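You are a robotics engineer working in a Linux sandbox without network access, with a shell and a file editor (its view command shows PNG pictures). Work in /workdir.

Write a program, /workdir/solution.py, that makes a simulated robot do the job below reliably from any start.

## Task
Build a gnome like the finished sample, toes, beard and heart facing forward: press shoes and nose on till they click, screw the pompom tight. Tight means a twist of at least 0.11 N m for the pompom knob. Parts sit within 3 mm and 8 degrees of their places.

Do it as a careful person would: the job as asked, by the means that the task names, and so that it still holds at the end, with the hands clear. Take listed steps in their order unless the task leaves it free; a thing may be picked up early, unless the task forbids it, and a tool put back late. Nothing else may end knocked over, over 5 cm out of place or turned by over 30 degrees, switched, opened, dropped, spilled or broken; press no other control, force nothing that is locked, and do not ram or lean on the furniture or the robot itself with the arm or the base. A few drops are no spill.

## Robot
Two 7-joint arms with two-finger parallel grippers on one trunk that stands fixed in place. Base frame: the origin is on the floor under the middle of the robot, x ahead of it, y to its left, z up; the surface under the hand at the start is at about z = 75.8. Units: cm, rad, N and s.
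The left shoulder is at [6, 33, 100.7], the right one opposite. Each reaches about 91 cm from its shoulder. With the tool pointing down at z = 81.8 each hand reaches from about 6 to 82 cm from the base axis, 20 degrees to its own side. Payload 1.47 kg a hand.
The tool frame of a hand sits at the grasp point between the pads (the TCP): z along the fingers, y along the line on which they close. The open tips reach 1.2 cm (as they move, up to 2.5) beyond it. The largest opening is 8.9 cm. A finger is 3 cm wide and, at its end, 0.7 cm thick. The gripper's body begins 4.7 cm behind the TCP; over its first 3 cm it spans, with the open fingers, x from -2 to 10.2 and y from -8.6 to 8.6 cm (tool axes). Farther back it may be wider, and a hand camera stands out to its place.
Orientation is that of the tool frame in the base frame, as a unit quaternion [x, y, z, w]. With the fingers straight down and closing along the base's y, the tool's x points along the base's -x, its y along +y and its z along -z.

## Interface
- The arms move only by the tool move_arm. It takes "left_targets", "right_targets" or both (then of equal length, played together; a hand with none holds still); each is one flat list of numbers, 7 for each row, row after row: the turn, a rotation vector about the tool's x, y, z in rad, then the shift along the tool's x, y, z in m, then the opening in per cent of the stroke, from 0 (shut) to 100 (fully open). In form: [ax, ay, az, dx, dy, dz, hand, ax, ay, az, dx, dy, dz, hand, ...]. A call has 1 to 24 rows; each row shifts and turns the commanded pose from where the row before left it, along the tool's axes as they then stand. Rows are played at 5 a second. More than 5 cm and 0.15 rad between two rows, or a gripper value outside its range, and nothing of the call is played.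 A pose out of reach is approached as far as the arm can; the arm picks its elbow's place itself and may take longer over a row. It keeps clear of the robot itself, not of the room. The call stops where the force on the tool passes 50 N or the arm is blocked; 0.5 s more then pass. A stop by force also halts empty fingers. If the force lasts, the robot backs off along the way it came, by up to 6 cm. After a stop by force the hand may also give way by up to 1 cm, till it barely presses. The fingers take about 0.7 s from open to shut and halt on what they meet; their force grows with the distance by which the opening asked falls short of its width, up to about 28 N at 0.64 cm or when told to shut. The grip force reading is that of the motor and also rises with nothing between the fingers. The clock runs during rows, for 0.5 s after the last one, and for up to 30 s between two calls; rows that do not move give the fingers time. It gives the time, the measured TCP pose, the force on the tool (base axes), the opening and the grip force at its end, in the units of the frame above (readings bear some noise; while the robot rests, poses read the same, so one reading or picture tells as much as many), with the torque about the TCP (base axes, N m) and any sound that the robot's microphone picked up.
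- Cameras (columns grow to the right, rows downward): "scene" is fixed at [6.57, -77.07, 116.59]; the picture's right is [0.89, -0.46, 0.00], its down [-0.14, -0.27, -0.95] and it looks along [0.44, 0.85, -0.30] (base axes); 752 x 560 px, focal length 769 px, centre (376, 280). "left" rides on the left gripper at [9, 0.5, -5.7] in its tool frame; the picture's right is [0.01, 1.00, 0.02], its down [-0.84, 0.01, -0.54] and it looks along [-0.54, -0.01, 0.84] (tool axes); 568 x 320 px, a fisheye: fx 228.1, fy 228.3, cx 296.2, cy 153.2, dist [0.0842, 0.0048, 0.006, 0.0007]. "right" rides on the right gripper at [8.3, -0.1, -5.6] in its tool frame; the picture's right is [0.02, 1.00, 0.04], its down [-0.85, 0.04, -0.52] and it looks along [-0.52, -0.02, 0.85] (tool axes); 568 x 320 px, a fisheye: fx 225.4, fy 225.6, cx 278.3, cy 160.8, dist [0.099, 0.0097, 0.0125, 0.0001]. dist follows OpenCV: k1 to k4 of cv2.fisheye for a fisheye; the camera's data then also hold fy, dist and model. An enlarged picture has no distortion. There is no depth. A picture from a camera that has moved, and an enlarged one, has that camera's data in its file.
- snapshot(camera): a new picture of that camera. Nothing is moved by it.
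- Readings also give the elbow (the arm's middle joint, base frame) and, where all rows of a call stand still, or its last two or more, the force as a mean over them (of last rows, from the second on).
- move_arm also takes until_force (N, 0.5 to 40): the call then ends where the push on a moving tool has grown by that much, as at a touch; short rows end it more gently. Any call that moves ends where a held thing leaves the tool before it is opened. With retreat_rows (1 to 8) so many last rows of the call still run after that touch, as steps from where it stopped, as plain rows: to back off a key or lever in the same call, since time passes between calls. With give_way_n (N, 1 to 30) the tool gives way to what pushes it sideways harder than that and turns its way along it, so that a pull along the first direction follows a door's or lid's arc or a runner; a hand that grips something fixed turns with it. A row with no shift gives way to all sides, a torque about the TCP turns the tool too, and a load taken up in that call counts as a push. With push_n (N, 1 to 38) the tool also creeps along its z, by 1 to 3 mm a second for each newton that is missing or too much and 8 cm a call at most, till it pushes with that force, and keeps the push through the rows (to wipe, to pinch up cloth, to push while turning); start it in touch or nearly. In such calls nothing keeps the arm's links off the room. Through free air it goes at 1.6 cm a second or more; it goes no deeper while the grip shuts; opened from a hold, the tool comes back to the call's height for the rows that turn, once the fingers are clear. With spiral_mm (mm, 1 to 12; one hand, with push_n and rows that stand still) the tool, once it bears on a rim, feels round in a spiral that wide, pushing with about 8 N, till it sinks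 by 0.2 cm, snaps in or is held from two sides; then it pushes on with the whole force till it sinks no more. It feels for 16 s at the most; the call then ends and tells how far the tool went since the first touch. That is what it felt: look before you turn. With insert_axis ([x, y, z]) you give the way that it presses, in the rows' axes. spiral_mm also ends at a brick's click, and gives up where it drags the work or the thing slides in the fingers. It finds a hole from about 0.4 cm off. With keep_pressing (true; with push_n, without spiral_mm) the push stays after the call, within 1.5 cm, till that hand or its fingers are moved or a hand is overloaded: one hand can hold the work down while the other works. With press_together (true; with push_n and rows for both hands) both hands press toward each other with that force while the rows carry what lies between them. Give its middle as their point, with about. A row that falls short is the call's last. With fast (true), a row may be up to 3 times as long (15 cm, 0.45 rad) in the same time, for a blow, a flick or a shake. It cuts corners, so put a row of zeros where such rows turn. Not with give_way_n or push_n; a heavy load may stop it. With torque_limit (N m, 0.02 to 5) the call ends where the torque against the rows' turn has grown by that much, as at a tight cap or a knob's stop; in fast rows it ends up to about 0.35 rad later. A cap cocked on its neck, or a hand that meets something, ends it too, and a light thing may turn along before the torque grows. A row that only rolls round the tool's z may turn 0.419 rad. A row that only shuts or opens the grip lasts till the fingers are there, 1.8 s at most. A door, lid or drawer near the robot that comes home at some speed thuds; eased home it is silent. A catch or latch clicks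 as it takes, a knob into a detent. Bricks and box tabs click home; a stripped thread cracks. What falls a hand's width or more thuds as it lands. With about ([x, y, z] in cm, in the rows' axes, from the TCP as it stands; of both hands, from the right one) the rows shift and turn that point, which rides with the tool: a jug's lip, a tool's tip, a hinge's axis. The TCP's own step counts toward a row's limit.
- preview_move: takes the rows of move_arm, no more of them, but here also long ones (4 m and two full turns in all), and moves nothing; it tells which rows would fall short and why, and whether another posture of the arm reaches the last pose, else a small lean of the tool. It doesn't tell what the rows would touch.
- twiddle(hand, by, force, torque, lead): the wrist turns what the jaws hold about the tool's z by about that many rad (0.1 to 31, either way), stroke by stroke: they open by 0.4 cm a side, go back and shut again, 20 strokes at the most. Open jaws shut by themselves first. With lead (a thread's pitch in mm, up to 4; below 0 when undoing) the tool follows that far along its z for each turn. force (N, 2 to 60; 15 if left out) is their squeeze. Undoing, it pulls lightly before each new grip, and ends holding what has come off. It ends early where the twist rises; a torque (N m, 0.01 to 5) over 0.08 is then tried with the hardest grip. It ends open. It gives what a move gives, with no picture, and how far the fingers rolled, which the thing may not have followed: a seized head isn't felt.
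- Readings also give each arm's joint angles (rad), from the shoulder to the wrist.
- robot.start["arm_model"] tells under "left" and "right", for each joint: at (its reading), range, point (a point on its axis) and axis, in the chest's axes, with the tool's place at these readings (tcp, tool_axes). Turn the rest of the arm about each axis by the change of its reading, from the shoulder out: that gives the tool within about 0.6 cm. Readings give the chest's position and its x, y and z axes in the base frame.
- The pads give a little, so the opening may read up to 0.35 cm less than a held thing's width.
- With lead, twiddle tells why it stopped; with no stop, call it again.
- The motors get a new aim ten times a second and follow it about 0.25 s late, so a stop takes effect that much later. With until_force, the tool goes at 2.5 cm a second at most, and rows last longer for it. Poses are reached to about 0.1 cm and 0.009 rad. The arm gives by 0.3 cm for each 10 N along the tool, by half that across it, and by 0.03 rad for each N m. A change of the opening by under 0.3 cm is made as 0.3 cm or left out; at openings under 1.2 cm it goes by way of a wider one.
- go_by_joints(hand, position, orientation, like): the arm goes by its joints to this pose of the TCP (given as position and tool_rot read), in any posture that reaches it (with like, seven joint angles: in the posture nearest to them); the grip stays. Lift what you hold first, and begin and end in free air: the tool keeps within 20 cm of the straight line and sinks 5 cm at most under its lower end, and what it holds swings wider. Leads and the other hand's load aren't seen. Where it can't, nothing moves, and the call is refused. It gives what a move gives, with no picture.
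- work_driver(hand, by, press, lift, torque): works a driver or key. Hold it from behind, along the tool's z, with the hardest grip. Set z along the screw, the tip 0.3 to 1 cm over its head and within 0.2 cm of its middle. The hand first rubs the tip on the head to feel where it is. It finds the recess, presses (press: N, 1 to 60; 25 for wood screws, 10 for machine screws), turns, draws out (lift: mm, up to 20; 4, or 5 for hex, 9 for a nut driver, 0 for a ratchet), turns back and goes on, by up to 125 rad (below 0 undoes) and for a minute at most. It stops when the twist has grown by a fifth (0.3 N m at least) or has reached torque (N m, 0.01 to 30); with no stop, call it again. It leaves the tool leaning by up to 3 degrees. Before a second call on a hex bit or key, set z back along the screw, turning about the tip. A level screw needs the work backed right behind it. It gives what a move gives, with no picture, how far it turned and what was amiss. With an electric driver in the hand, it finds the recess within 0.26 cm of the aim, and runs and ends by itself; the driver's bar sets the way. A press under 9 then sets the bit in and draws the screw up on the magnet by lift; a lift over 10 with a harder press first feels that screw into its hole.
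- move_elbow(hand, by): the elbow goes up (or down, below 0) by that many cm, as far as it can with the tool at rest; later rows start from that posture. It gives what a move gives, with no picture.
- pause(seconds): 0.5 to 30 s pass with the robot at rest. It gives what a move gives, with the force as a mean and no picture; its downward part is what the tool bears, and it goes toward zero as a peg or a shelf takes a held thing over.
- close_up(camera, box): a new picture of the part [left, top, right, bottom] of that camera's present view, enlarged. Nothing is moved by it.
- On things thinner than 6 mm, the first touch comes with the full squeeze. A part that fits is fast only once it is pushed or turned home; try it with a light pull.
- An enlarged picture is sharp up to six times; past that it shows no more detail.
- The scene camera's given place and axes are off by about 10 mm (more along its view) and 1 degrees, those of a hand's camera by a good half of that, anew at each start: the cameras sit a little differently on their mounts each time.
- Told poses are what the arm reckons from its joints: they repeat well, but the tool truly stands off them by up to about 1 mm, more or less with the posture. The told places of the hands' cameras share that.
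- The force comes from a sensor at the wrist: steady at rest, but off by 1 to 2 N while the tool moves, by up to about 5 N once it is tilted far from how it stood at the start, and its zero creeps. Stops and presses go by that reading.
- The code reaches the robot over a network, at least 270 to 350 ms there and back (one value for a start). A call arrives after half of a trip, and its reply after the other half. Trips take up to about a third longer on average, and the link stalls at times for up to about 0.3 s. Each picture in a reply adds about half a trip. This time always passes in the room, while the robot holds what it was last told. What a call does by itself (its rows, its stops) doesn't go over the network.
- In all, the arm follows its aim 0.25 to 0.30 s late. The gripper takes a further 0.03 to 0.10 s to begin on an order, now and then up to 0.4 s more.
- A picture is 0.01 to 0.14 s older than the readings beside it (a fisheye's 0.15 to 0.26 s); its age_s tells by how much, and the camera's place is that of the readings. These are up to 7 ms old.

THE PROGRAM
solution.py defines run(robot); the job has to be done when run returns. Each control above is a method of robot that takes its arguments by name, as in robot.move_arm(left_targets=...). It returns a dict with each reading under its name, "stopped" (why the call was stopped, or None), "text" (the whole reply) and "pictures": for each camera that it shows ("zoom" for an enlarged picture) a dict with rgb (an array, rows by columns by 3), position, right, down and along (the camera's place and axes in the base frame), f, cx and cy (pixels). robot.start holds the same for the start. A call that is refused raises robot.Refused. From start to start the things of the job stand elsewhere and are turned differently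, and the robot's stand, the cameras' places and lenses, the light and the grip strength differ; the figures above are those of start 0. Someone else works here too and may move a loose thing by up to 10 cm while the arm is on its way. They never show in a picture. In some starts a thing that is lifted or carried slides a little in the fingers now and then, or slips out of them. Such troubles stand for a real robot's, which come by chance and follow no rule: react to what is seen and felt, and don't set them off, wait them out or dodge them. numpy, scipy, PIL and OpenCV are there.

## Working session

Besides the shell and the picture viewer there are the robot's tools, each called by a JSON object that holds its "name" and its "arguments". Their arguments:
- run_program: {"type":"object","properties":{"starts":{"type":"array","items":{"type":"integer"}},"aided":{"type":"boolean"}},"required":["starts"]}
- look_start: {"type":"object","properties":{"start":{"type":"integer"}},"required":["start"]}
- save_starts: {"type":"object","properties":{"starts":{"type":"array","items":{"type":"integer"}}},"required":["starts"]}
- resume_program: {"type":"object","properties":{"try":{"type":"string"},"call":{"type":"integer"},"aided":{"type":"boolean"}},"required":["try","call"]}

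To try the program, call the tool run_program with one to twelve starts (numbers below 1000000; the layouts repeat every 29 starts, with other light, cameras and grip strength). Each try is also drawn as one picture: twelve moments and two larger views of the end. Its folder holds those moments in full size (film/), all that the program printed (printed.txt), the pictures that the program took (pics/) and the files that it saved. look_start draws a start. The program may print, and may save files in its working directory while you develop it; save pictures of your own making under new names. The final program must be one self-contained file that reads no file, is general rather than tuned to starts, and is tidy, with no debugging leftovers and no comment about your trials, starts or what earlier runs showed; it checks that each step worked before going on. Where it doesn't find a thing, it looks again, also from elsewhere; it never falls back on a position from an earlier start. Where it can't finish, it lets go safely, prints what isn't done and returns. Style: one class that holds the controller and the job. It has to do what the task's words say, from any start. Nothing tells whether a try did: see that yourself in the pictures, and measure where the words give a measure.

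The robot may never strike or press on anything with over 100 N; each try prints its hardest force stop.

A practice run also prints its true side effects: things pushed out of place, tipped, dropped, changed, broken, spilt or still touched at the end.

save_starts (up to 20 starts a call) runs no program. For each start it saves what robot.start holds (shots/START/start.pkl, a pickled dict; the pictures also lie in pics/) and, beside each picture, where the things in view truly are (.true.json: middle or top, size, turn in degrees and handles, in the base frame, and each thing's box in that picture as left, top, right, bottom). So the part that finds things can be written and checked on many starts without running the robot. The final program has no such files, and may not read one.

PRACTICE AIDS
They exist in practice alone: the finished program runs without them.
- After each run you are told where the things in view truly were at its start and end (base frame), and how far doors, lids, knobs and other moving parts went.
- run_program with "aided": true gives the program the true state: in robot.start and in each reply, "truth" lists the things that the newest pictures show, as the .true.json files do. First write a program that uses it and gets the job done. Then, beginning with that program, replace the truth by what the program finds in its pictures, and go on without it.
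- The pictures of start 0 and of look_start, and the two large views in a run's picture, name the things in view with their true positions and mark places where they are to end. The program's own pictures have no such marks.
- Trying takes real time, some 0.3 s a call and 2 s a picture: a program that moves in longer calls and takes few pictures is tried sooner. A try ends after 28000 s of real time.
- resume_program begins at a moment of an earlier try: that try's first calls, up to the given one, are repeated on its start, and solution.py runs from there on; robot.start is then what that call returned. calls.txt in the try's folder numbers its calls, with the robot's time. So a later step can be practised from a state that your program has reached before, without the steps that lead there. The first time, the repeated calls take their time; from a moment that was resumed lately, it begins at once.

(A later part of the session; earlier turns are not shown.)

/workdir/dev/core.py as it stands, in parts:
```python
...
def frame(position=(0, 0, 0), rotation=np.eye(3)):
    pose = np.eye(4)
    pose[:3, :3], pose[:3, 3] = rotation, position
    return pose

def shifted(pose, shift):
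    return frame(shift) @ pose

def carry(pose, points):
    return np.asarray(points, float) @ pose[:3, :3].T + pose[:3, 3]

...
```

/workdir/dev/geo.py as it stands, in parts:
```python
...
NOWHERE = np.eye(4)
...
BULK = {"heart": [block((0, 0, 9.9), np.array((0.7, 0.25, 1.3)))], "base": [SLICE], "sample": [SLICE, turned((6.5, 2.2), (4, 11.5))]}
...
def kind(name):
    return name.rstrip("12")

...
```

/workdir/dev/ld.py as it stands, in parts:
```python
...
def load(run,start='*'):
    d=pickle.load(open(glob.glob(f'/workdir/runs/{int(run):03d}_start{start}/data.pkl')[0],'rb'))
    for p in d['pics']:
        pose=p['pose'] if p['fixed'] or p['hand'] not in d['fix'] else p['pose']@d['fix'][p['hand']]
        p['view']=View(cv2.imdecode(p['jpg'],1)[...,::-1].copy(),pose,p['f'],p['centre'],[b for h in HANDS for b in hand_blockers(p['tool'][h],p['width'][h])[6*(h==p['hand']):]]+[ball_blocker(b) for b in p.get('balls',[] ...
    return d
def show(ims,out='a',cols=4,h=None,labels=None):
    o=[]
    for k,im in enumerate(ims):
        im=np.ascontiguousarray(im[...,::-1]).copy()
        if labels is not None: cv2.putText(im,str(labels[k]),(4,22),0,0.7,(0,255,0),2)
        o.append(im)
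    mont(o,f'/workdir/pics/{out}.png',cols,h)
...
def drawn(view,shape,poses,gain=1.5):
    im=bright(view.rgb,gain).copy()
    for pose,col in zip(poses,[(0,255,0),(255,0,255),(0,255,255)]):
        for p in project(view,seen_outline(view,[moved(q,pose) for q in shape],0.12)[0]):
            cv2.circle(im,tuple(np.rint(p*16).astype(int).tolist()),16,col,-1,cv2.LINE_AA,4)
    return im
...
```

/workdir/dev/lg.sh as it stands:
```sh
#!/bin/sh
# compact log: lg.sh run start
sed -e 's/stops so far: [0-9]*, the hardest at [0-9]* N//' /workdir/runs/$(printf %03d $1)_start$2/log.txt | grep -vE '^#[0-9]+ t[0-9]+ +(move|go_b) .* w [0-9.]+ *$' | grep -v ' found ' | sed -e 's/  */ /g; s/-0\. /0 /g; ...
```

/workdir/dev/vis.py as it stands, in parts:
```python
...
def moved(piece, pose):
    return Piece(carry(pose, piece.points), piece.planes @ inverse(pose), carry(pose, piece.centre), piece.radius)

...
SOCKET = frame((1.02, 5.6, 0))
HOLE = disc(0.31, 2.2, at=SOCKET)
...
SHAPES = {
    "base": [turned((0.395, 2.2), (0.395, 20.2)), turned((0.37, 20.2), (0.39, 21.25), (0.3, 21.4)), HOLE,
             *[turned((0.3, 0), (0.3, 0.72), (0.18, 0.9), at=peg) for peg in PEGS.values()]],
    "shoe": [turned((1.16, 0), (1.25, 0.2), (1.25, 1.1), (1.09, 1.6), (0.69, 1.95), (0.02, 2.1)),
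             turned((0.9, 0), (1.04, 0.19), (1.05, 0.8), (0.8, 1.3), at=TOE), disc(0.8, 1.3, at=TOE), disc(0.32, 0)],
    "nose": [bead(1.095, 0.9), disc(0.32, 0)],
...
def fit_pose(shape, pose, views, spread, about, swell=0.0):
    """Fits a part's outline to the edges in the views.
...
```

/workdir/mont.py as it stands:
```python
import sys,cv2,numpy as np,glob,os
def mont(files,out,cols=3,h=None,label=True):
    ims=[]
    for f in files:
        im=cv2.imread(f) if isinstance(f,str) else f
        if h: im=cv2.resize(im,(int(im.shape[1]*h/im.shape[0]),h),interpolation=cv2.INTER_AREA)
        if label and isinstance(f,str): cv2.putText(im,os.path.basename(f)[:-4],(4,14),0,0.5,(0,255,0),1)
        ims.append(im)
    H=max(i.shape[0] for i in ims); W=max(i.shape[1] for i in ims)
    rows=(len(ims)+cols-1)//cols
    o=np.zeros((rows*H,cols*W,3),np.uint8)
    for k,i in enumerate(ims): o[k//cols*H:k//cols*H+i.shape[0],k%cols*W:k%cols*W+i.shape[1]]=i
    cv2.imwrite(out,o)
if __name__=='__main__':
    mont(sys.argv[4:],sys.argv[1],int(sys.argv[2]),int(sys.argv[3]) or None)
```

```bash
cd /workdir/dev && grep -h -B1 " shift " ../runs/03[2-9]_start*/log.txt | grep -v '^--' | paste - - | sed -E 's/.*fit[0-9]+ ([a-z0-9]+) ([a-z]+) .*sup/\1 \2 sup/; s/#[0-9]+ t[0-9]+//; s/ +/ /g' | head -60; ./lg.sh 39 427 | awk '/== heart/{f=1} f' | cut -c1-150 | head -34
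```

```text
heart left sup 0.83 len 27 err [ 0.1 -0.1 0.1] 179	 shift [-0.06 0.17 0.04]
shoe1 right sup 0.99 len 6 err [ 0.1 0. -0. ] -0	 shift [ 0.23 -0.08 -0.12]
heart right sup 0.93 len 20 err [-0. 0.1 -0.1] 0	 shift [-0.03 -0.2 0.04]
pompom right sup 0.00 len 0 err [0. 0. 0.]	 shift None
heart left sup 0.94 len 20 err [-0. -0.1 0.1] -180	 shift [-0.08 -0.06 -0.12]
shoe1 left sup 0.87 len 6 err [-0.1 -0.1 -0. ] -0	 shift [0.06 0.02 0.26]
shoe2 right sup 0.65 len 5 err [ 0. -0.1 -0.1] -1	 shift [0.07 0.04 0.14]
heart right sup 0.93 len 18 err [ 0.1 0. -0.1] -179	 shift [-0.1 -0.02 0.09]
pompom right sup 0.00 len 0 err [0. 0. 0.1]	 shift None
heart right sup 0.84 len 24 err [ 0. -0. 0.2] -179	 shift [ 0.02 -0.01 -0.29]
shoe1 left sup 0.64 len 6 err [-0.1 -0.1 0. ] 1	 shift [0.06 0.03 0.1 ]
beard left sup 0.93 len 44 err [ 0.1 0. -0. ] -1	 shift [0.06 0.19 0.1 ]
heart left sup 0.93 len 19 err [0. 0. 0.1] 180	 shift [-0.07 -0. 0.07]
heart right sup 0.92 len 26 err [ 0. -0. 0.] -180	 shift [ 0.09 0.03 -0.12]
pompom right sup 0.90 len 6 err [-0.1 0.1 0.1]	 shift [ 0.08 -0.03 -0.09]
shoe1 right sup 0.76 len 9 err [-0. -0.1 -0. ] -0	 shift [-0.05 0.07 0.03]
heart left sup 0.84 len 21 err [0. 0.1 0.1] 180	 shift [-0.05 -0.06 -0.01]
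pompom left sup 0.91 len 5 err [0. 0. 0.1]	 shift [-0.03 -0.04 -0.07]
heart right sup 0.95 len 27 err [-0. 0. -0.] -180	 shift [ 0.09 -0.11 0.01]
heart left sup 0.91 len 21 err [ 0.1 -0. 0. ] 179	 shift [ 0.1 0.04 -0.03]
shoe1 right sup 0.72 len 8 err [-0.1 -0. 0. ] -1	 shift [-0.01 0.05 -0.02]
heart right sup 0.93 len 22 err [-0. -0.1 -0. ] -180	 shift [0.04 0.06 0.04]
shoe2 left sup 0.75 len 6 err [ 0. 0. -0.] -1	 shift [ 0.03 -0.09 0.03]
heart right sup 0.95 len 25 err [-0. 0. 0.1] -180	 shift [ 0.12 0.01 -0.09]
pompom right sup 0.00 len 0 err [0.1 0. 0. ]	 shift None
heart left sup 0.91 len 22 err [-0.1 -0.1 0.1] 180	 shift [ 0.01 -0.02 -0.09]
heart left sup 0.95 len 26 err [ 0. -0.1 0. ] 180	 shift [-0.09 0.1 -0.07]
shoe1 left sup 0.92 len 6 err [-0.1 0. 0.2] 1	 shift [ 0.32 -0.09 -0.18]
heart left sup 0.92 len 21 err [-0.2 0. 0.2] -180	 shift [ 0.12 -0.02 -0.18]
heart right sup 0.92 len 25 err [0. 0.1 0. ] -180	 shift [-0.13 0.04 0.12]
pompom right sup 0.00 len 0 err [-0.1 0.1 0. ]	 shift None
heart right sup 0.94 len 14 err [-0. 0.1 0. ] -180	 shift [ 0.14 -0.04 -0.03]
heart right sup 0.95 len 16 err [-0. 0.1 -0. ] 180	 shift [ 0.07 -0.09 -0.05]
heart right sup 0.92 len 14 err [0. 0.1 0. ] -180	 shift [ 0.07 -0.07 -0.05]
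pompom left sup 0.95 len 5 err [0. 0.1 0. ]	 shift [ 0. -0. -0.06]
heart left sup 0.87 len 21 err [0. 0. 0.] 180	 shift [-0.05 0.01 -0.04]
heart right sup 0.95 len 19 err [-0. -0. 0.1] 180	 shift [-0.1 -0.04 -0.21]
pompom right sup 0.00 len 0 err [ 0. -0. -0.1]	 shift None
heart left sup 0.95 len 26 err [-0. -0. -0.] 180	 shift [0.03 0.12 0.05]
pompom left sup 0.97 len 5 err [ 0. -0.1 -0. ]	 shift [0.01 0.03 0.02]
heart right sup 0.94 len 25 err [ 0. -0.1 0.2] -179	 shift [ 0.03 -0.02 -0.17]
beard left sup 0.89 len 34 err [-0.1 -0.1 -0.1] -0	 shift [-0.22 -0.04 0.14]
heart right sup 0.95 len 20 err [ 0.1 -0.1 -0.1] -180	 shift [-0.24 -0.13 0.06]
pompom left sup 0.00 len 0 err [ 0.1 -0. -0.2]	 shift None
heart right sup 0.96 len 19 err [-0.1 0. 0.1] -180	 shift [ 0.02 -0.05 -0.02]
heart right sup 0.96 len 26 err [0. 0.2 0. ] -180	 shift [-0.07 -0.13 0.05]
heart right sup 0.95 len 25 err [0.1 0.1 0.1] -179	 shift [-0.18 -0.06 -0.15]
hat right sup 0.92 len 27 err [-0. 0.1 0.3]	 shift [-0.01 -0.03 -0.21]
heart left sup 0.84 len 23 err [ 0. -0.1 0. ] 178	 shift [-0.07 0.03 -0.08]
heart right sup 0.86 len 16 err [ 0.1 0.1 -0.1] -179	 shift [-0.05 0.04 -0.15]
heart right sup 0.97 len 20 err [0. 0.1 0.1] 180	 shift [-0.05 -0.06 -0.12]
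shoe1 right sup 0.69 len 6 err [0.1 0. 0. ] -1	 shift [-0.04 -0.04 0.03]
heart right sup 0.90 len 15 err [0.1 0. 0.1] 180	 shift [-0.14 -0.03 -0.13]
body right sup 0.94 len 23 err [0. 0. 0.1]	 shift [-0.05 -0.02 -0.12]
heart right sup 0.88 len 25 err [-0.1 0.1 0.1] -180	 shift [-0.08 -0.04 -0.28]
shoe2 right sup 0.91 len 5 err [ 0. -0.1 -0.1] 1	 shift [-0.02 0.03 -0.01]
heart right sup 0.93 len 14 err [0. 0.1 0.1] -180	 shift [-0.21 0.42 0.57]
heart left sup 0.96 len 11 err [-0.1 0.1 0.1] 180	 shift [ 0. -0.02 -0.08]
shoe2 left sup 0.92 len 6 err [ 0. -0. 0.1] 0	 shift [-0.23 -0. -0.08]
beard left sup 0.81 len 32 err [ 0. 0. -0.] 0	 shift [-0.36 -0.14 0.17]
#666 t1057 == heart
#676 t1081 fit86 heart None [44.94 4.03 76.63] 45.8 d [-0.07 0.16 -0.09] [0.1 0.5 -0.1] sup 0.97 len 34 err [0 0.1 0.1] -107
#681 t1090 grip r [38.8 7.2 78.93] F [-0.2, 0.1, 0.6] tw -0.01 w 0.6 G 26.8 tilt -35
#682 t1090 fit87 heart right [44.97 4.1 76.62] 40.8 d [-0.01 0.08 0.01] [0.5 0.1 0] sup 0.97 len 9 err [0.1 0.1 0.1] -112
#684 t1094 fit88 base None [43.78 -8.87 76.01] 22.7 d [-0.01 0.07 0.09] [0 0 -0.] sup 0.76 len 45 err [0 0 0.1] -0
#685 t1094 fit89 hat None [50.34 -30.24 76.] 179.0 d [0 0.01 0.06] [0 0 -0.] sup 0.83 len 3 err [0.1 0 0.1]
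#691 t1105 fit90 heart right [42.62 -3.25 82.56] -157.3 d [-0.08 -0.19 0.02] [-1.7 0.4 -0.1] sup 0.94 len 9 err [0 0 0.] -177
#696 t1111 fit91 base None [44.02 -8.83 75.73] 22.5 d [0.23 0.01 -0.19] [0.3 -0.3 -0.2] sup 0.79 len 122 err [0.2 0 -0.1] -1
#698 t1115 -- watcher
#703 t1122 fit92 heart right [42.8 -3.4 78.71] -160.7 d [0.08 0.12 0.02] [0.4 -0.6 -3.] sup 0.93 len 20 err [0 0 -0.] -180
#703 t1122 shift [0 0.04 -0.03]
#707 t1122 fit93 heart right [42.78 -3.34 78.68] -159.1 d [0.07 0.07 -0.01] [0.5 -0.5 -1.4] sup 0.92 len 40 err [-0.1 0.1 -0.1] -178
#711 t1129 feed 0.14:1 0.15:4 h 1.72
#716 t1131 fit94 heart right [42.8 -3.31 78.61] -159.0 d [0 0.01 0.01] [0 -0.4 -1.4] sup 0.94 len 40 err [-0.1 0 0] -179
#719 t1136 feed 0.15:1 0.16:5 h 1.71
#724 t1137 fit95 heart right [42.79 -3.27 78.66] -157.9 d [0.02 -0.01 -0.01] [-0.1 0 -0.5] sup 0.96 len 41 err [0 0.1 0] -180
#727 t1143 feed 0.14:2 0.15:5 h 1.70
#732 t1144 fit96 heart right [42.87 -3.32 78.66] -157.6 d [0.01 0.01 -0.02] [0.1 -0.2 -0.2] sup 0.94 len 40 err [0 0 0.] -180
#736 t1150 feed 0.16:1 0.17:5 h 1.68
#741 t1152 fit97 heart right [42.7 -3.22 78.69] -157.7 d [0.01 -0.05 -0.02] [-0.4 -0.3 -0.1] sup 0.91 len 40 err [0 0 -0.1] -180
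#744 t1157 feed 0.17:1 0.18:5 h 1.66
#749 t1158 fit98 heart right [42.73 -3.55 78.68] -158.1 d [0.01 0.07 0.04] [0.5 0 -0.4] sup 0.94 len 40 err [0 0.1 -0.1] 180
#752 t1164 feed 0.12:1 0.14:5 h 1.68
#757 t1165 fit99 heart right [42.88 -3.21 78.64] -157.7 d [0.03 -0.03 0.01] [-0.2 -0.2 -0.1] sup 0.95 len 40 err [0 0.1 0] -180
#761 t1172 feed 0.15:1 0.17:7 h 1.68
#766 t1173 fit100 heart right [42.67 -3.23 78.6] -158.2 d [-0.03 -0.02 0.02] [-0.2 0.3 -0.5] sup 0.94 len 41 err [0 0 -0.1] 180
#770 t1180 feed 0.17:1 0.18:5 h 1.72
#775 t1181 fit101 heart right [42.88 -3.51 78.66] -157.9 d [0.04 0.04 0.02] [0.3 -0.4 -0.3] sup 0.93 len 40 err [0 0.1 0] -180
#780 t1189 feed 0.15:1 0.16:5 h 1.74
#785 t1190 fit102 heart right [42.82 -3.07 78.69] -157.9 d [0.02 -0.02 -0.04] [-0.2 -0.1 -0.4] sup 0.95 len 40 err [0 0.1 -0.1] -180
#790 t1198 feed 0.18:0 0.22:4 h 1.69
#795 t1199 fit103 heart right [42.65 -3.48 78.7] -158.2 d [0.01 0 -0.03] [0 0 -0.8] sup 0.96 len 40 err [-0.1 0.1 -0.1] 180
#799 t1206 feed 0.22:0 0.24:4 h 1.63
#804 t1207 fit104 heart right [43.22 -3.29 78.75] -158.9 d [-0.03 0.07 0.03] [0.3 0.4 -1.2] sup 0.92 len 41 err [0 0.1 0] -180
```

```bash
cd /workdir/dev && cat vis.py | sed -n 60,176p; cat ld.py | head -60
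```

```text
         "heart": SOCKET @ frame((0, 0, 0.65)), "hat": frame((0, 0, 11.4)), "pompom": frame((0, 0, 20.2))}
ENTRIES = {"shoe": 0.9, "nose": 0.9, "heart": 1.55, **{name: 21.4 - SEATS[name][2, 3] for name in ("body", "beard", "hat", "pompom")}}
SYMMETRY = {"base": 1, "sample": 1, "shoe": 1, "beard": 1, "heart": 2, "body": 24, "hat": 24, "nose": 24, "pompom": 24}
SHAPES["sample"] = [moved(piece, SEATS[name]) for name in ("hat", "pompom", "heart") for piece in SHAPES[name]]

def outline(view, points, spacing):
    """Points along the silhouette of a convex cloud, and their outward normals."""
    eye = view.pose[:3, 3]
    points = points[(points - eye) @ view.pose[:3, 2] > 3]
    if len(points) < 4:
        return np.zeros((0, 3)), np.zeros((0, 3))
    corners = points[cv2.convexHull(project(view, points).astype(np.float32), returnPoints=False)[:, 0]]
    edges = np.roll(corners, -1, 0) - corners
    normals = cross(edges, unit(corners - eye))
    gone = np.r_[0, np.cumsum(np.linalg.norm(normals, axis=1))]
    place = np.interp(np.arange(spacing / 2, gone[-1], spacing), gone, np.arange(len(gone)))
    edge = place.astype(int)
    return corners[edge] + (place - edge)[:, None] * edges[edge], unit(normals[edge])

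def hidden(eye, points, pieces, slack=0.3):
    """Whether any of the pieces stands between the eye and each point, or holds the point."""
    sight, covered = points - eye, np.zeros(len(points), bool)
    distance = np.linalg.norm(sight, axis=1)
    for piece in pieces:
        offset = piece.centre - eye
        near = ~covered & (offset @ offset - (sight @ offset / distance) ** 2 < piece.radius ** 2)
        if near.any():
            rate, room = sight[near] @ piece.planes[:, :3].T, -(piece.planes[:, :3] @ eye + piece.planes[:, 3])
            share = room / np.where(np.abs(rate) < 1e-9, 1e-9, rate)
            enter, leave = np.where(rate < 0, share, 0).max(1), np.where(rate >= 0, share, np.inf).min(1)
            covered[near] = (enter < leave) & (enter < 1 - slack / distance[near]) | ((rate - room).max(1) < -0.03)
    return covered

def inside(view, pixels, border=3):
    return ((pixels > border) & (pixels < np.array(view.rgb.shape[1::-1]) - 1 - border)).all(-1)

def seen_outline(view, pieces, spacing=0.08):
    """The visible outline of the pieces: points and normals."""
    eye, found = view.pose[:3, 3], []
    for piece in pieces:
        points, normals = outline(view, piece.points, spacing)
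        keep = inside(view, project(view, points))
        for margin in (-0.06, 0.06):
            keep[keep] = ~hidden(eye, (points + margin * normals)[keep], [other for other in pieces if other is not piece] + list(view.covers))
        found.append(np.hstack([points, normals])[keep])
    return np.hsplit(np.vstack(found), 2)

def sample(image, pixels):
    pixels = pixels.astype(np.float32)
    return cv2.remap(image, pixels[..., 0], pixels[..., 1], cv2.INTER_LINEAR, borderMode=cv2.BORDER_REPLICATE)

def edge_strength(view, points, normals, reach):
    """How strong an edge runs along the outline at each of 41 steps across it, from -reach to reach."""
    if not len(points):
        return np.zeros((0, 41))
    along = cross(normals, unit(points - view.pose[:3, 3]))
    lines = points[:, None] + np.linspace(-1.05, 1.05, 43)[:, None] * reach * normals[:, None]
    image = cv2.GaussianBlur(view.rgb.astype(np.float32), (0, 0), 0.8)
    colours = np.array([sample(image, project(view, lines + side * along[:, None])) for side in (-0.03, 0, 0.03)])
    across = np.linalg.norm((colours[:, :, 2:] - colours[:, :, :-2]).mean(0), axis=2)
    askew = np.linalg.norm(colours[2, :, 1:-1] - colours[0, :, 1:-1], axis=2) * min(reach / 0.6, 1)
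    pixels = view.f * reach / 10 / np.linalg.norm(points - view.pose[:3, 3], axis=1, keepdims=True)
    return np.sqrt(np.maximum(across ** 2 - 5 * askew ** 2, 0)) / np.minimum(pixels / 0.6, 1)

Fit = namedtuple("Fit", "pose swell support length")

def fit_pose(shape, pose, views, spread, about, swell=0.0):
    """Fits a part's outline to the edges in the views.

    `spread` is the prior uncertainty of the turn (3) and shift (3) in the frame `about`, and of the outline's swell."""
    spread, x, chance = np.array(spread, float), np.zeros(7), np.random.default_rng(0)
    def placed(x):
        return about @ nudge(x * spread) @ inverse(about) @ pose
    reach = np.clip(2.5 * max(spread[3:6].max(), 2 * spread[:3].max()), 0.3, 2.0)
    for reach in [*np.geomspace(reach, 0.25, 3), 0.2, 0.2, 0.2]:
        slopes, strengths = [], []
        for view in views:
            points, normals = seen_outline(view, [moved(piece, placed(x)) for piece in shape])
            points = points + (swell + x[6] * spread[6]) * normals
            strengths.append(edge_strength(view, points, normals, reach))
            lever, push = points - carry(about, (x * spread)[3:6]), normals @ about[:3, :3]
            slopes.append(np.c_[cross(lever @ about[:3, :3], push), push, np.ones(len(points))] * spread)
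        if sum(map(len, slopes)) < 10:
            return Fit(pose, swell, 0.0, 0.0)
        slope, strength = np.vstack(slopes), np.vstack(strengths)
        rows, steps = np.arange(len(slope)), np.linspace(-reach, reach, 41)
        if reach > 0.21:
            merit = strength / (strength + 15)
            merit = cv2.GaussianBlur(merit - merit.mean(1, keepdims=True), (5, 1), 1.0)
            middle, scatter = np.zeros(7), np.linalg.inv(np.eye(7) + slope.T @ slope / len(slope) / (reach / 3) ** 2)
            for _ in range(5):
                tries = np.vstack([middle, chance.multivariate_normal(middle, scatter, 300)])
                columns = np.clip(np.rint(20 + tries @ slope.T * 20 / reach), 0, 40).astype(int)
                best = tries[np.argsort(0.3 * ((x + tries) ** 2).sum(1) - merit[rows, columns].sum(1))[:20]]
                middle, scatter = best[:8].mean(0), np.cov(best.T) + 0.1 * scatter
            x = x + middle
            continue
        peaks = np.pad((strength[:, 1:-1] >= strength[:, :-2]) & (strength[:, 1:-1] > strength[:, 2:]), ((0, 0), (1, 1)))
        peak = np.clip((peaks * strength / (strength + 15) * np.exp(-0.5 * (steps / 0.08) ** 2)).argmax(1), 1, 39)
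        before, top, after = (strength[rows, peak + k] for k in (-1, 0, 1))
        offset = steps[peak] + reach / 20 * np.clip(0.5 * (after - before) / np.maximum(2 * top - before - after, 1e-6), -0.5, 0.5)
        change = np.zeros(7)
        for _ in range(4):
            miss = offset - slope @ change
            weight = 150 * top ** 2 / (top ** 2 + 5 ** 2) / (1 + (miss / 0.04) ** 2) ** 2
            change = np.linalg.solve(slope.T * weight @ slope + np.eye(7), slope.T @ (weight * offset) - x)
        x = x + change
    good = (np.abs(miss) < 0.06) & (top > 4)
    return Fit(placed(x), swell + x[6] * spread[6], good.mean(), 0.08 * len(good))

def hand_blockers(tool, opening):
    """The hand as pieces that may hide something: six of its body, then those of its fingers."""
    return [moved(block(box[:3], box[3:6] + box[6] + 0.08), tool) for box in hand_boxes(opening)]

def ball_blocker(ball):
    return turned(*ball[3] * np.array([(0.4, -0.9), (0.9, -0.4), (0.9, 0.4), (0.4, 0.9)]), at=frame(ball[:3]), sides=8)

import sys,pickle,glob; sys.path.insert(0,'/workdir')
exec(compile(''.join(open(f'/workdir/dev/{f}.py').read() for f in 'core vis geo det job aid'.split()),'/workdir/solution.py','exec'))
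from mont import mont
def load(run,start='*'):
    d=pickle.load(open(glob.glob(f'/workdir/runs/{int(run):03d}_start{start}/data.pkl')[0],'rb'))
    for p in d['pics']:
        pose=p['pose'] if p['fixed'] or p['hand'] not in d['fix'] else p['pose']@d['fix'][p['hand']]
        p['view']=View(cv2.imdecode(p['jpg'],1)[...,::-1].copy(),pose,p['f'],p['centre'],[b for h in HANDS for b in hand_blockers(p['tool'][h],p['width'][h])[6*(h==p['hand']):]]+[ball_blocker(b) for b in p.get('balls',[])])
    return d
def show(ims,out='a',cols=4,h=None,labels=None):
    o=[]
    for k,im in enumerate(ims):
        im=np.ascontiguousarray(im[...,::-1]).copy()
        if labels is not None: cv2.putText(im,str(labels[k]),(4,22),0,0.7,(0,255,0),2)
        o.append(im)
    mont(o,f'/workdir/pics/{out}.png',cols,h)
def bright(im,gain): return (255*(im/255.)**(1/gain)).astype(np.uint8)
def showp(P,idx,out='a',cols=4,h=None,gain=1):
    show([bright(P[i]['view'].rgb,gain) for i in idx],out,cols,h,[f"{i} {P[i]['tag']}" for i in idx])
def rect(view,o,a,b,ra,rb,ppc=30,grid=1.0,gain=1.0):
    u=np.arange(ra[0],ra[1],1/ppc); v=np.arange(rb[1],rb[0],-1/ppc)
    X=np.array(o)+u[None,:,None]*np.array(a)+v[:,None,None]*np.array(b)
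    uv=project(view,X).astype(np.float32)
    im=bright(cv2.remap(view.rgb,uv[...,0],uv[...,1],cv2.INTER_CUBIC),gain)
    if grid:
        ov=im.copy()
        for k in np.arange(np.ceil(ra[0]/grid),ra[1]/grid):
            x=int(round((k*grid-ra[0])*ppc)); cv2.line(ov,(x,0),(x,len(v)),(0,255,255) if k else (255,0,0),1)
        for k in np.arange(np.ceil(rb[0]/grid),rb[1]/grid):
            y=int(round((rb[1]-k*grid)*ppc)); cv2.line(ov,(0,y),(len(u),y),(0,255,255) if k else (255,0,0),1)
        im=cv2.addWeighted(im,0.75,ov,0.25,0)
        st=max(1,int(np.ceil(34/(ppc*grid))))
        for k in np.arange(np.ceil(ra[0]/grid),ra[1]/grid):
            if k%st==0: cv2.putText(im,'%g'%round(k*grid,2),(int((k*grid-ra[0])*ppc)-6,len(v)-4),0,0.4,(255,255,0),1)
        for k in np.arange(np.ceil(rb[0]/grid),rb[1]/grid):
            if k%st==0: cv2.putText(im,'%g'%round(k*grid,2),(0,int((rb[1]-k*grid)*ppc)+4),0,0.4,(255,255,0),1)
    return im
def fit_case(d,k):
    """shape and covered views of logged fit k"""
    f=d['fits'][k]; P=f['poses']; back=inverse(P[f['name']])
    shape=[moved(p,back@P[n]) for n in f['family'] for p in SHAPES[kind(n)]]
    oth=[moved(p,P[n]) for n in P if n not in f['family'] and not np.allclose(P[n],NOWHERE) for p in SHAPES[kind(n)]+BULK.get(n,[])]
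    oth+=[moved(p,P['heart']) for p in BULK['heart']]
    V=[d['pics'][i]['view'] for i in f['idx']]
    return f,shape,[v._replace(covers=v.covers+oth,pose=e) for v,e in zip(V,f.get('eyes',[v.pose for v in V]))]
def drawn(view,shape,poses,gain=1.5):
    im=bright(view.rgb,gain).copy()
    for pose,col in zip(poses,[(0,255,0),(255,0,255),(0,255,255)]):
        for p in project(view,seen_outline(view,[moved(q,pose) for q in shape],0.12)[0]):
            cv2.circle(im,tuple(np.rint(p*16).astype(int).tolist()),16,col,-1,cv2.LINE_AA,4)
    return im
def showf(d,ks,out='a',cols=4,h=None,gain=1.5):
    ims,lab=[],[]
    for k in ks:
        f,shape,views=fit_case(d,k)
        for v,i in zip(views,f['idx']): ims.append(drawn(v,shape,[f['fit'][0]],gain)); lab.append(f"f{k} {d['pics'][i]['tag']}")
    show(ims,out,cols,h,lab)
def calls(d,a,b):
    for n,c,arg,r in d['log']:
        if a<=n<=b:
```

```bash
cd /workdir/dev && sed -n 1,60p vis.py; cat t_hole.py; cat > t_h2.py <<'EOF'
exec(open('ld.py').read())
d=load(39,427)
ims=[]
for k in (93,94):
    f=d['fits'][k]; P=f['poses']
    V=[d['pics'][i]['view']._replace(pose=e) for i,e in zip(f['idx'],f['eyes'])][2:]
    for v in V:
        ims.append(drawn(v,[HOLE],[P['base']],1.5))
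    print(carry(P['base']@SOCKET,np.array([0,0,2.2])))
show(ims,cols=4)
EOF
OMP_NUM_THREADS=1 python t_h2.py
```

```text
Piece = namedtuple("Piece", "points planes centre radius")

def convex(*clouds):
    points = np.vstack(clouds)
    centre = (points.min(0) + points.max(0)) / 2
    return Piece(points, np.unique(ConvexHull(points).equations.round(4), axis=0), centre, np.linalg.norm(points - centre, axis=1).max())

def moved(piece, pose):
    return Piece(carry(pose, piece.points), piece.planes @ inverse(pose), carry(pose, piece.centre), piece.radius)

def lathe(*profile, at=np.eye(4), sides=36):
    """Points on a solid turned about z; the profile lists (radius, height)."""
    rings = np.vstack([np.linspace(a, b, 2 + int(np.hypot(*np.subtract(b, a)) / 0.8))[:-1] for a, b in zip(profile, profile[1:])] + [profile[-1]])
    angles = np.linspace(0, 2 * np.pi, sides, endpoint=False)
    return carry(at, np.stack(np.broadcast_arrays(rings[:, :1] * np.cos(angles), rings[:, :1] * np.sin(angles), rings[:, 1:]), -1).reshape(-1, 3))

def turned(*profile, **options):
    return convex(lathe(*profile, **options))

def disc(radius, height, **options):
    return turned((radius, height - 0.005), (radius, height + 0.005), **options)

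def bead(radius, middle):
    angles = np.linspace(np.arccos(middle / radius), np.pi - 0.05, 14)
    return turned(*zip(radius * np.sin(angles), middle - radius * np.cos(angles)))

def block(centre, half):
    return convex(np.array(list(np.ndindex(2, 2, 2))) * 2 * np.asarray(half) - half + centre)

def strand(degrees):
    length = 4.35 - 2.75 * abs(degrees) / 60
    rings = [(2.85, 0.35, 0.2), (3.35, -0.6, 0.42), (3.4, -0.55 * length, 0.4), (3.25, -length, 0.08)]
    return convex(*[lathe((size, z), at=frame(rotation=yawed(degrees)) @ frame((out, 0, 0)), sides=8) for out, z, size in rings])

def lobe(side):
    edge = [(0, 8.25), (1.15, 9.5), (1.62, 10), (1.92, 10.5), (2, 10.9), (1.85, 11.4), (1.5, 11.75), (1.05, 11.87), (0.5, 11.7), (0.2, 11.4), (-0.1, 10.85), (-0.1, 8.5)]
    return convex([(x, side * y, z) for x in (-0.6, 0.6) for y, z in edge])

ALONG_X = turn([0, np.pi / 2, 0])
PEGS = {"shoe1": frame((4.6, 2.0, 2.2)), "shoe2": frame((4.6, -2.0, 2.2))}
SOCKET = frame((1.02, 5.6, 0))
HOLE = disc(0.31, 2.2, at=SOCKET)
TOE = frame((1.49, 0, 0))
SHAPES = {
    "base": [turned((0.395, 2.2), (0.395, 20.2)), turned((0.37, 20.2), (0.39, 21.25), (0.3, 21.4)), HOLE,
             *[turned((0.3, 0), (0.3, 0.72), (0.18, 0.9), at=peg) for peg in PEGS.values()]],
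    "shoe": [turned((1.16, 0), (1.25, 0.2), (1.25, 1.1), (1.09, 1.6), (0.69, 1.95), (0.02, 2.1)),
             turned((0.9, 0), (1.04, 0.19), (1.05, 0.8), (0.8, 1.3), at=TOE), disc(0.8, 1.3, at=TOE), disc(0.32, 0)],
    "nose": [bead(1.095, 0.9), disc(0.32, 0)],
    "pompom": [bead(1.495, 1.3), disc(0.43, 0)],
    "body": [turned((2.4, 0), (2.7, 0.5), (2.8, 2), (2.8, 4.5), (2.68, 5.95), (2.35, 6.6)), disc(2.35, 6.6), disc(0.46, 6.6), disc(2.4, 0), disc(0.46, 0)],
    "hat": [turned((2.8, 0), (2.9, 0.1), (2.9, 1.45)), turned((2.88, 1.45), (0.95, 8.6), (0.8, 8.8)), disc(0.8, 8.8), disc(0.46, 8.8)],
    "beard": [turned((2.6, 0), (2.8, 0.2), (2.8, 2.4), (2.6, 2.6)), disc(0.46, 2.6), disc(0.46, 0),
              turned((0.3, 3.1), (0.3, 3.72), (0.18, 3.9), at=frame((0, 0, 1.4), ALONG_X)),
              turned((0.63, 2.7), (0.63, 3.1), at=frame((0, 0, 1.4), ALONG_X)), *map(strand, range(-60, 61, 12))],
    "heart": [turned((0.2, 0), (0.3, 0.15), (0.3, 8.5)), lobe(-1), lobe(1)],
    "stand": [turned((0.95, -6.8), (0.95, -0.05)), turned((0.35, 0), (0.35, 1.4))],
}
SEATS = {**PEGS, "body": frame((0, 0, 2.2)), "nose": frame((3.1, 0, 1.4), ALONG_X), "beard": frame((0, 0, 8.8)),
         "heart": SOCKET @ frame((0, 0, 0.65)), "hat": frame((0, 0, 11.4)), "pompom": frame((0, 0, 20.2))}
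exec(open('ld.py').read())
HOLE=SHAPES['base'][2]; ims=[]; lab=[]
for run,ss in ((38,(382,383,384,385,387,388,389,390,391,393)),(34,(345,348,352,357))):
  for s in ss:
    d=load(run,s); F=d['fits']
    ks=[k for k,f in enumerate(F) if f['name']=='base' and f['spread'][3]==0.08 and F[k-1]['name']=='heart']
    o=''
    for j,k in enumerate(ks):
        if j and ks[j-1]==k-2 and j!=len(ks)-1 and not (s in(382,) and j<15): continue
        f,shape,views=fit_case(d,k)
        if not j or ks[j-1]!=k-2: pose=f['before']
        V=[v._replace(covers=v.covers+[moved(p,pose) for p in shape]) for v in views]
        fit=fit_pose([HOLE],pose,V,[.001]*3+[.15,.15,.05,.01],f['about'])
        tip=F[k-1]['fit'][0][:3,3]
        o+=' |%d sup %.2f len %.1f new-old %s'%(k,fit.support,fit.length,((fit.pose-f['fit'][0])@SOCKET)[:3,3].round(2))
        if not j: ims+=[drawn(v,[HOLE],[fit.pose]) for v in V]; lab+=[s]*len(V)
    print(s,len(ks),o[:420])
show(ims[:24],cols=8,h=240,labels=lab)
[42.81 -3.28 77.96]
[42.81 -3.28 77.96]
```

View /workdir/pics/a.png

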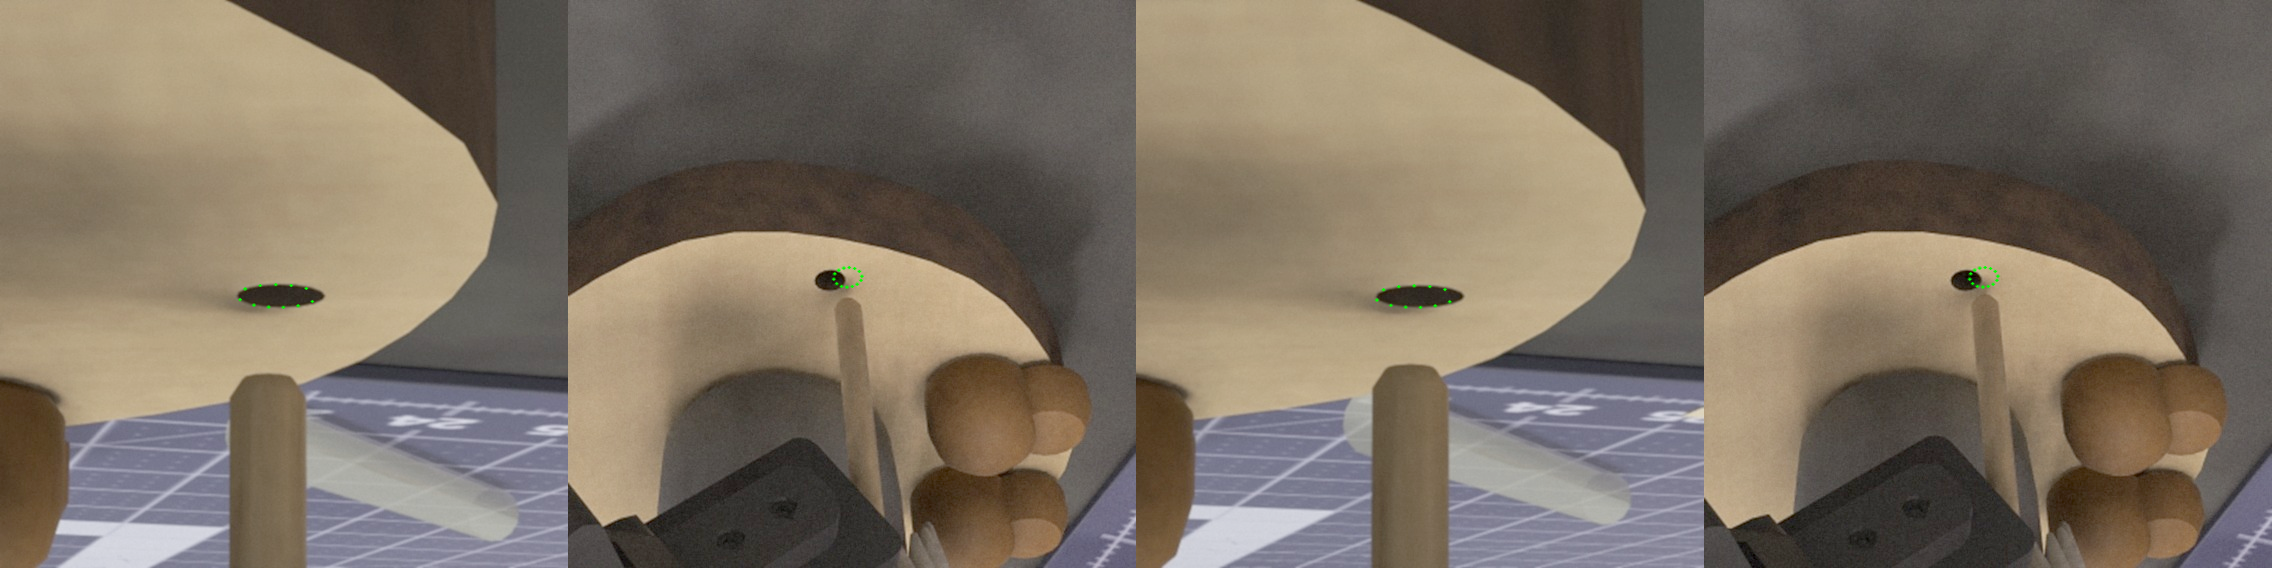

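```bash
cd /workdir/dev && cat > t_h3.py <<'EOF'
exec(open('ld.py').read())
import time
rng=np.random.default_rng(1)
cases=[]
for run,ss in ((39,(411,412,414,423,424,425,426,427,428)),(38,(382,383,384,385,387,388,389,390,391,393))):
  for s in ss:
    d=load(run,s); F=d['fits']
    ks=[k for k,f in enumerate(F) if f['name']=='heart' and len(f['idx'])==4]
    if not ks: continue
    f=F[ks[0]]; P=f['poses']
    oth=[moved(p,P[n]) for n in P if not np.allclose(P[n],NOWHERE) for p in SHAPES[kind(n)]+BULK.get(n,[])]
    V=[d['pics'][i]['view']._replace(pose=e) for i,e in zip(f['idx'],f['eyes'])][2:]
    V=[v._replace(covers=v.covers+oth) for v in V]
    cases.append((s,V,P['base'])); del d
for s,V,base in cases:
    mouth=base@SOCKET@frame((0,0,2.2)); out=[]
    t=time.time()
    for j in range(6):
        off=rng.normal(0,1,3)*[.25,.25,.1]*(j>0)
        fit=fit_pose([HOLE],shifted(base,off),V,[.001]*3+[.3,.3,.15,.01],shifted(mouth,off))
        out.append(np.r_[(fit.pose-base)[:3,3],fit.support])
    out=np.array(out); b=out[out[:,3].argmax()]
    print(s,b,'dev',np.linalg.norm(out[:,:3]-b[:3],axis=1),'sup',out[:,3],'%.2fs'%((time.time()-t)/6))
EOF
OMP_NUM_THREADS=1 python t_h3.py; cat > t_n.py <<'EOF'
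exec(open('ld.py').read())
d=load(39,418)
for n,c,a,r in d['log']:
    if 383<=n<=391 or 402<=n<=416: print(n,'L',np.array(r['left_position']),r['left_contact_force'],'R',np.array(r['right_position']),r['right_contact_force'],r['right_grip_width'])
f=d['fits'][47]; print(f['poses']['beard'].round(2)); print(d['pics'][f['idx'][0]]['tool']['right'].round(2))
EOF
OMP_NUM_THREADS=1 python t_n.py
```

```text
411 [-0.03 -0.05 -0.04  1.  ] dev [0.07 0.41 0.   0.15 0.16 0.19] sup [0. 0. 1. 0. 0. 0.] 0.02s
412 [0.05 0.04 0.03 1.  ] dev [0.   0.34 0.89 0.   0.58 0.05] sup [1.   0.58 0.   1.   0.   1.  ] 0.04s
414 [0. 0. 0. 0.] dev [0.   0.32 0.24 0.06 0.27 0.28] sup [0. 0. 0. 0. 0. 0.] 0.01s
423 [-0.21  0.29  0.04  0.78] dev [0.   0.64 0.34 0.26 0.35 0.28] sup [0.78 0.   0.   0.   0.   0.  ] 0.02s
424 [0. 0. 0. 0.] dev [0.   0.28 0.14 0.43 0.29 0.12] sup [0. 0. 0. 0. 0. 0.] 0.01s
425 [ 0.2  -0.3   0.08  0.65] dev [0.37 0.7  0.45 0.   0.45 0.27] sup [0.   0.   0.   0.65 0.64 0.  ] 0.02s
426 [0.05 0.29 0.06 1.  ] dev [0.   0.   0.32 0.01 0.81 0.4 ] sup [1. 1. 0. 1. 0. 0.] 0.03s
427 [-0.36 -0.13  0.1   1.  ] dev [0.   0.01 0.   0.25 0.45 0.74] sup [1. 1. 1. 0. 0. 0.] 0.03s
428 [-0.07  0.14 -0.01  0.95] dev [0.15 0.22 0.41 0.   0.32 0.11] sup [0.   0.   0.   0.95 0.   0.  ] 0.02s
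382 [-0.05 -0.03 -0.03  1.  ] dev [0.   0.59 0.1  0.09 0.44 0.01] sup [1.   0.31 0.   0.   0.   1.  ] 0.03s
383 [0.17 0.19 0.05 0.79] dev [0.04 0.58 0.45 0.   0.92 0.63] sup [0.76 0.   0.   0.79 0.24 0.33] 0.03s
384 [-0.06 -0.15 -0.01  0.97] dev [0.   0.58 0.21 0.54 0.   0.17] sup [0.97 0.   0.   0.   0.97 0.  ] 0.02s
385 [-0.37 -0.14  0.03  0.64] dev [0.39 0.39 0.32 0.3  0.   0.53] sup [0.   0.   0.   0.   0.64 0.  ] 0.02s
387 [0.02 0.09 0.05 1.  ] dev [0.   0.35 0.   0.57 0.42 0.  ] sup [1. 0. 1. 0. 0. 1.] 0.03s
388 [-0.   -0.11 -0.02  1.  ] dev [0.   0.01 0.14 0.38 0.01 0.34] sup [1. 1. 0. 0. 1. 0.] 0.03s
389 [-0.27 -0.03  0.02  1.  ] dev [0.   1.06 0.53 0.5  0.27 0.4 ] sup [1. 0. 0. 0. 0. 0.] 0.01s
390 [ 0.32  0.54 -0.02  0.28] dev [0.63 0.52 0.56 0.   0.75 0.71] sup [0.   0.   0.   0.28 0.   0.  ] 0.02s
391 [ 0.17 -0.07  0.01  1.  ] dev [0.   0.01 0.36 0.49 0.72 0.38] sup [1.   1.   0.   0.47 0.   0.  ] 0.03s
393 [ 0.11 -0.09  0.08  1.  ] dev [0.   0.   0.01 0.51 0.58 0.  ] sup [1. 1. 1. 0. 0. 1.] 0.04s
383 L [ 52.61 -26.8   84.22] [0.2, 0.5, -0.3] R [ 52.66 -30.2   80.04] [0.2, 0.4, 4.1] 5.6
384 L [ 52.64 -26.84  84.12] [0.7, 1.1, 1.1] R [ 52.64 -30.23  80.03] [-0.1, 0.0, 4.6] 5.6
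385 L [ 52.65 -26.87  84.12] [0.1, 2.7, 4.2] R [ 52.64 -30.25  80.03] [0.3, -0.4, 4.4] 5.6
386 L [ 52.67 -26.95  84.13] [-0.7, 3.7, 6.4] R [ 52.64 -30.28  80.03] [0.5, -0.7, 4.1] 5.6
387 L [ 52.7  -27.11  84.14] [-0.7, 2.9, 7.9] R [ 52.63 -30.35  80.05] [0.0, -1.1, 4.6] 5.6
388 L [ 52.71 -27.16  84.14] [-1.9, 4.9, 10.4] R [ 52.63 -30.37  80.06] [0.7, -2.0, 3.7] 5.6
389 L [ 52.7  -27.29  84.07] [-0.9, 4.6, 10.4] R [ 52.65 -30.44  80.03] [0.2, -2.4, 4.1] 5.6
390 L [ 52.7  -27.35  84.03] [-1.4, 5.3, 11.7] R [ 52.65 -30.47  80.03] [0.5, -2.8, 3.5] 5.6
391 L [ 52.69 -27.36  84.03] [0.4, 1.2, 0.9] R [ 52.64 -30.46  80.03] [-0.2, -2.4, 4.3] 5.6
402 L [ 52.64 -26.17  85.99] [0.5, 0.3, -0.3] R [ 52.65 -30.29  80.04] [0.2, -0.8, 4.5] 5.6
403 L [ 52.61 -26.15  86.07] [0.8, 0.2, -0.2] R [ 52.65 -30.29  80.04] [0.0, -0.7, 4.7] 5.6
404 L [ 52.57 -26.27  85.77] [0.6, 0.4, 0.0] R [ 52.65 -30.29  80.04] [0.1, -0.4, 4.4] 5.6
405 L [ 52.57 -26.34  85.56] [0.5, 1.1, 0.9] R [ 52.65 -30.29  80.04] [0.2, -0.6, 4.3] 5.6
406 L [ 52.63 -26.43  85.56] [-0.6, 2.9, 3.9] R [ 52.66 -30.32  80.03] [0.6, -1.2, 4.6] 5.6
407 L [ 52.63 -26.57  85.57] [-1.4, 3.8, 6.7] R [ 52.68 -30.37  80.03] [0.9, -1.8, 4.1] 5.6
408 L [ 52.61 -26.65  85.58] [-1.2, 4.3, 9.5] R [ 52.68 -30.41  80.03] [1.0, -2.4, 3.7] 5.6
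409 L [ 52.65 -26.82  85.58] [-0.7, 4.6, 11.5] R [ 52.67 -30.47  80.03] [0.6, -3.1, 4.0] 5.6
410 L [ 52.63 -26.96  85.61] [-1.6, 5.0, 14.2] R [ 52.66 -30.52  80.02] [1.1, -3.9, 3.6] 5.6
411 L [ 52.67 -27.2   85.59] [-1.3, 5.5, 16.4] R [ 52.67 -30.61  80.03] [1.0, -5.1, 3.0] 5.6
412 L [ 52.66 -27.36  85.57] [-0.4, 5.6, 17.9] R [ 52.67 -30.69  80.  ] [0.6, -6.1, 2.7] 5.6
413 L [ 52.7  -27.63  85.57] [-0.9, 5.4, 20.1] R [ 52.68 -30.79  80.  ] [0.9, -7.1, 2.1] 5.6
414 L [ 52.7  -27.87  85.58] [-0.5, 4.9, 21.9] R [ 52.68 -30.86  79.98] [0.9, -7.8, 1.6] 5.6
415 L [ 52.68 -27.83  85.74] [-0.7, 3.0, 3.3] R [ 52.69 -30.61  79.98] [0.8, -5.0, 2.3] 5.6
416 L [ 52.63 -24.5   89.62] [0.5, 0.4, -0.2] R [ 52.61 -30.26  79.97] [0.7, -1.3, 3.7] 5.6
[[  0.    -1.    -0.    52.56]
 [  0.4    0.    -0.92 -27.82]
 [  0.92   0.     0.4   77.95]
 [  0.     0.     0.     1.  ]]
[[ -0.    -1.     0.01  52.66]
 [ -0.79   0.01   0.61 -30.2 ]
 [ -0.61  -0.01  -0.79  80.04]
 [  0.     0.     0.     1.  ]]
```

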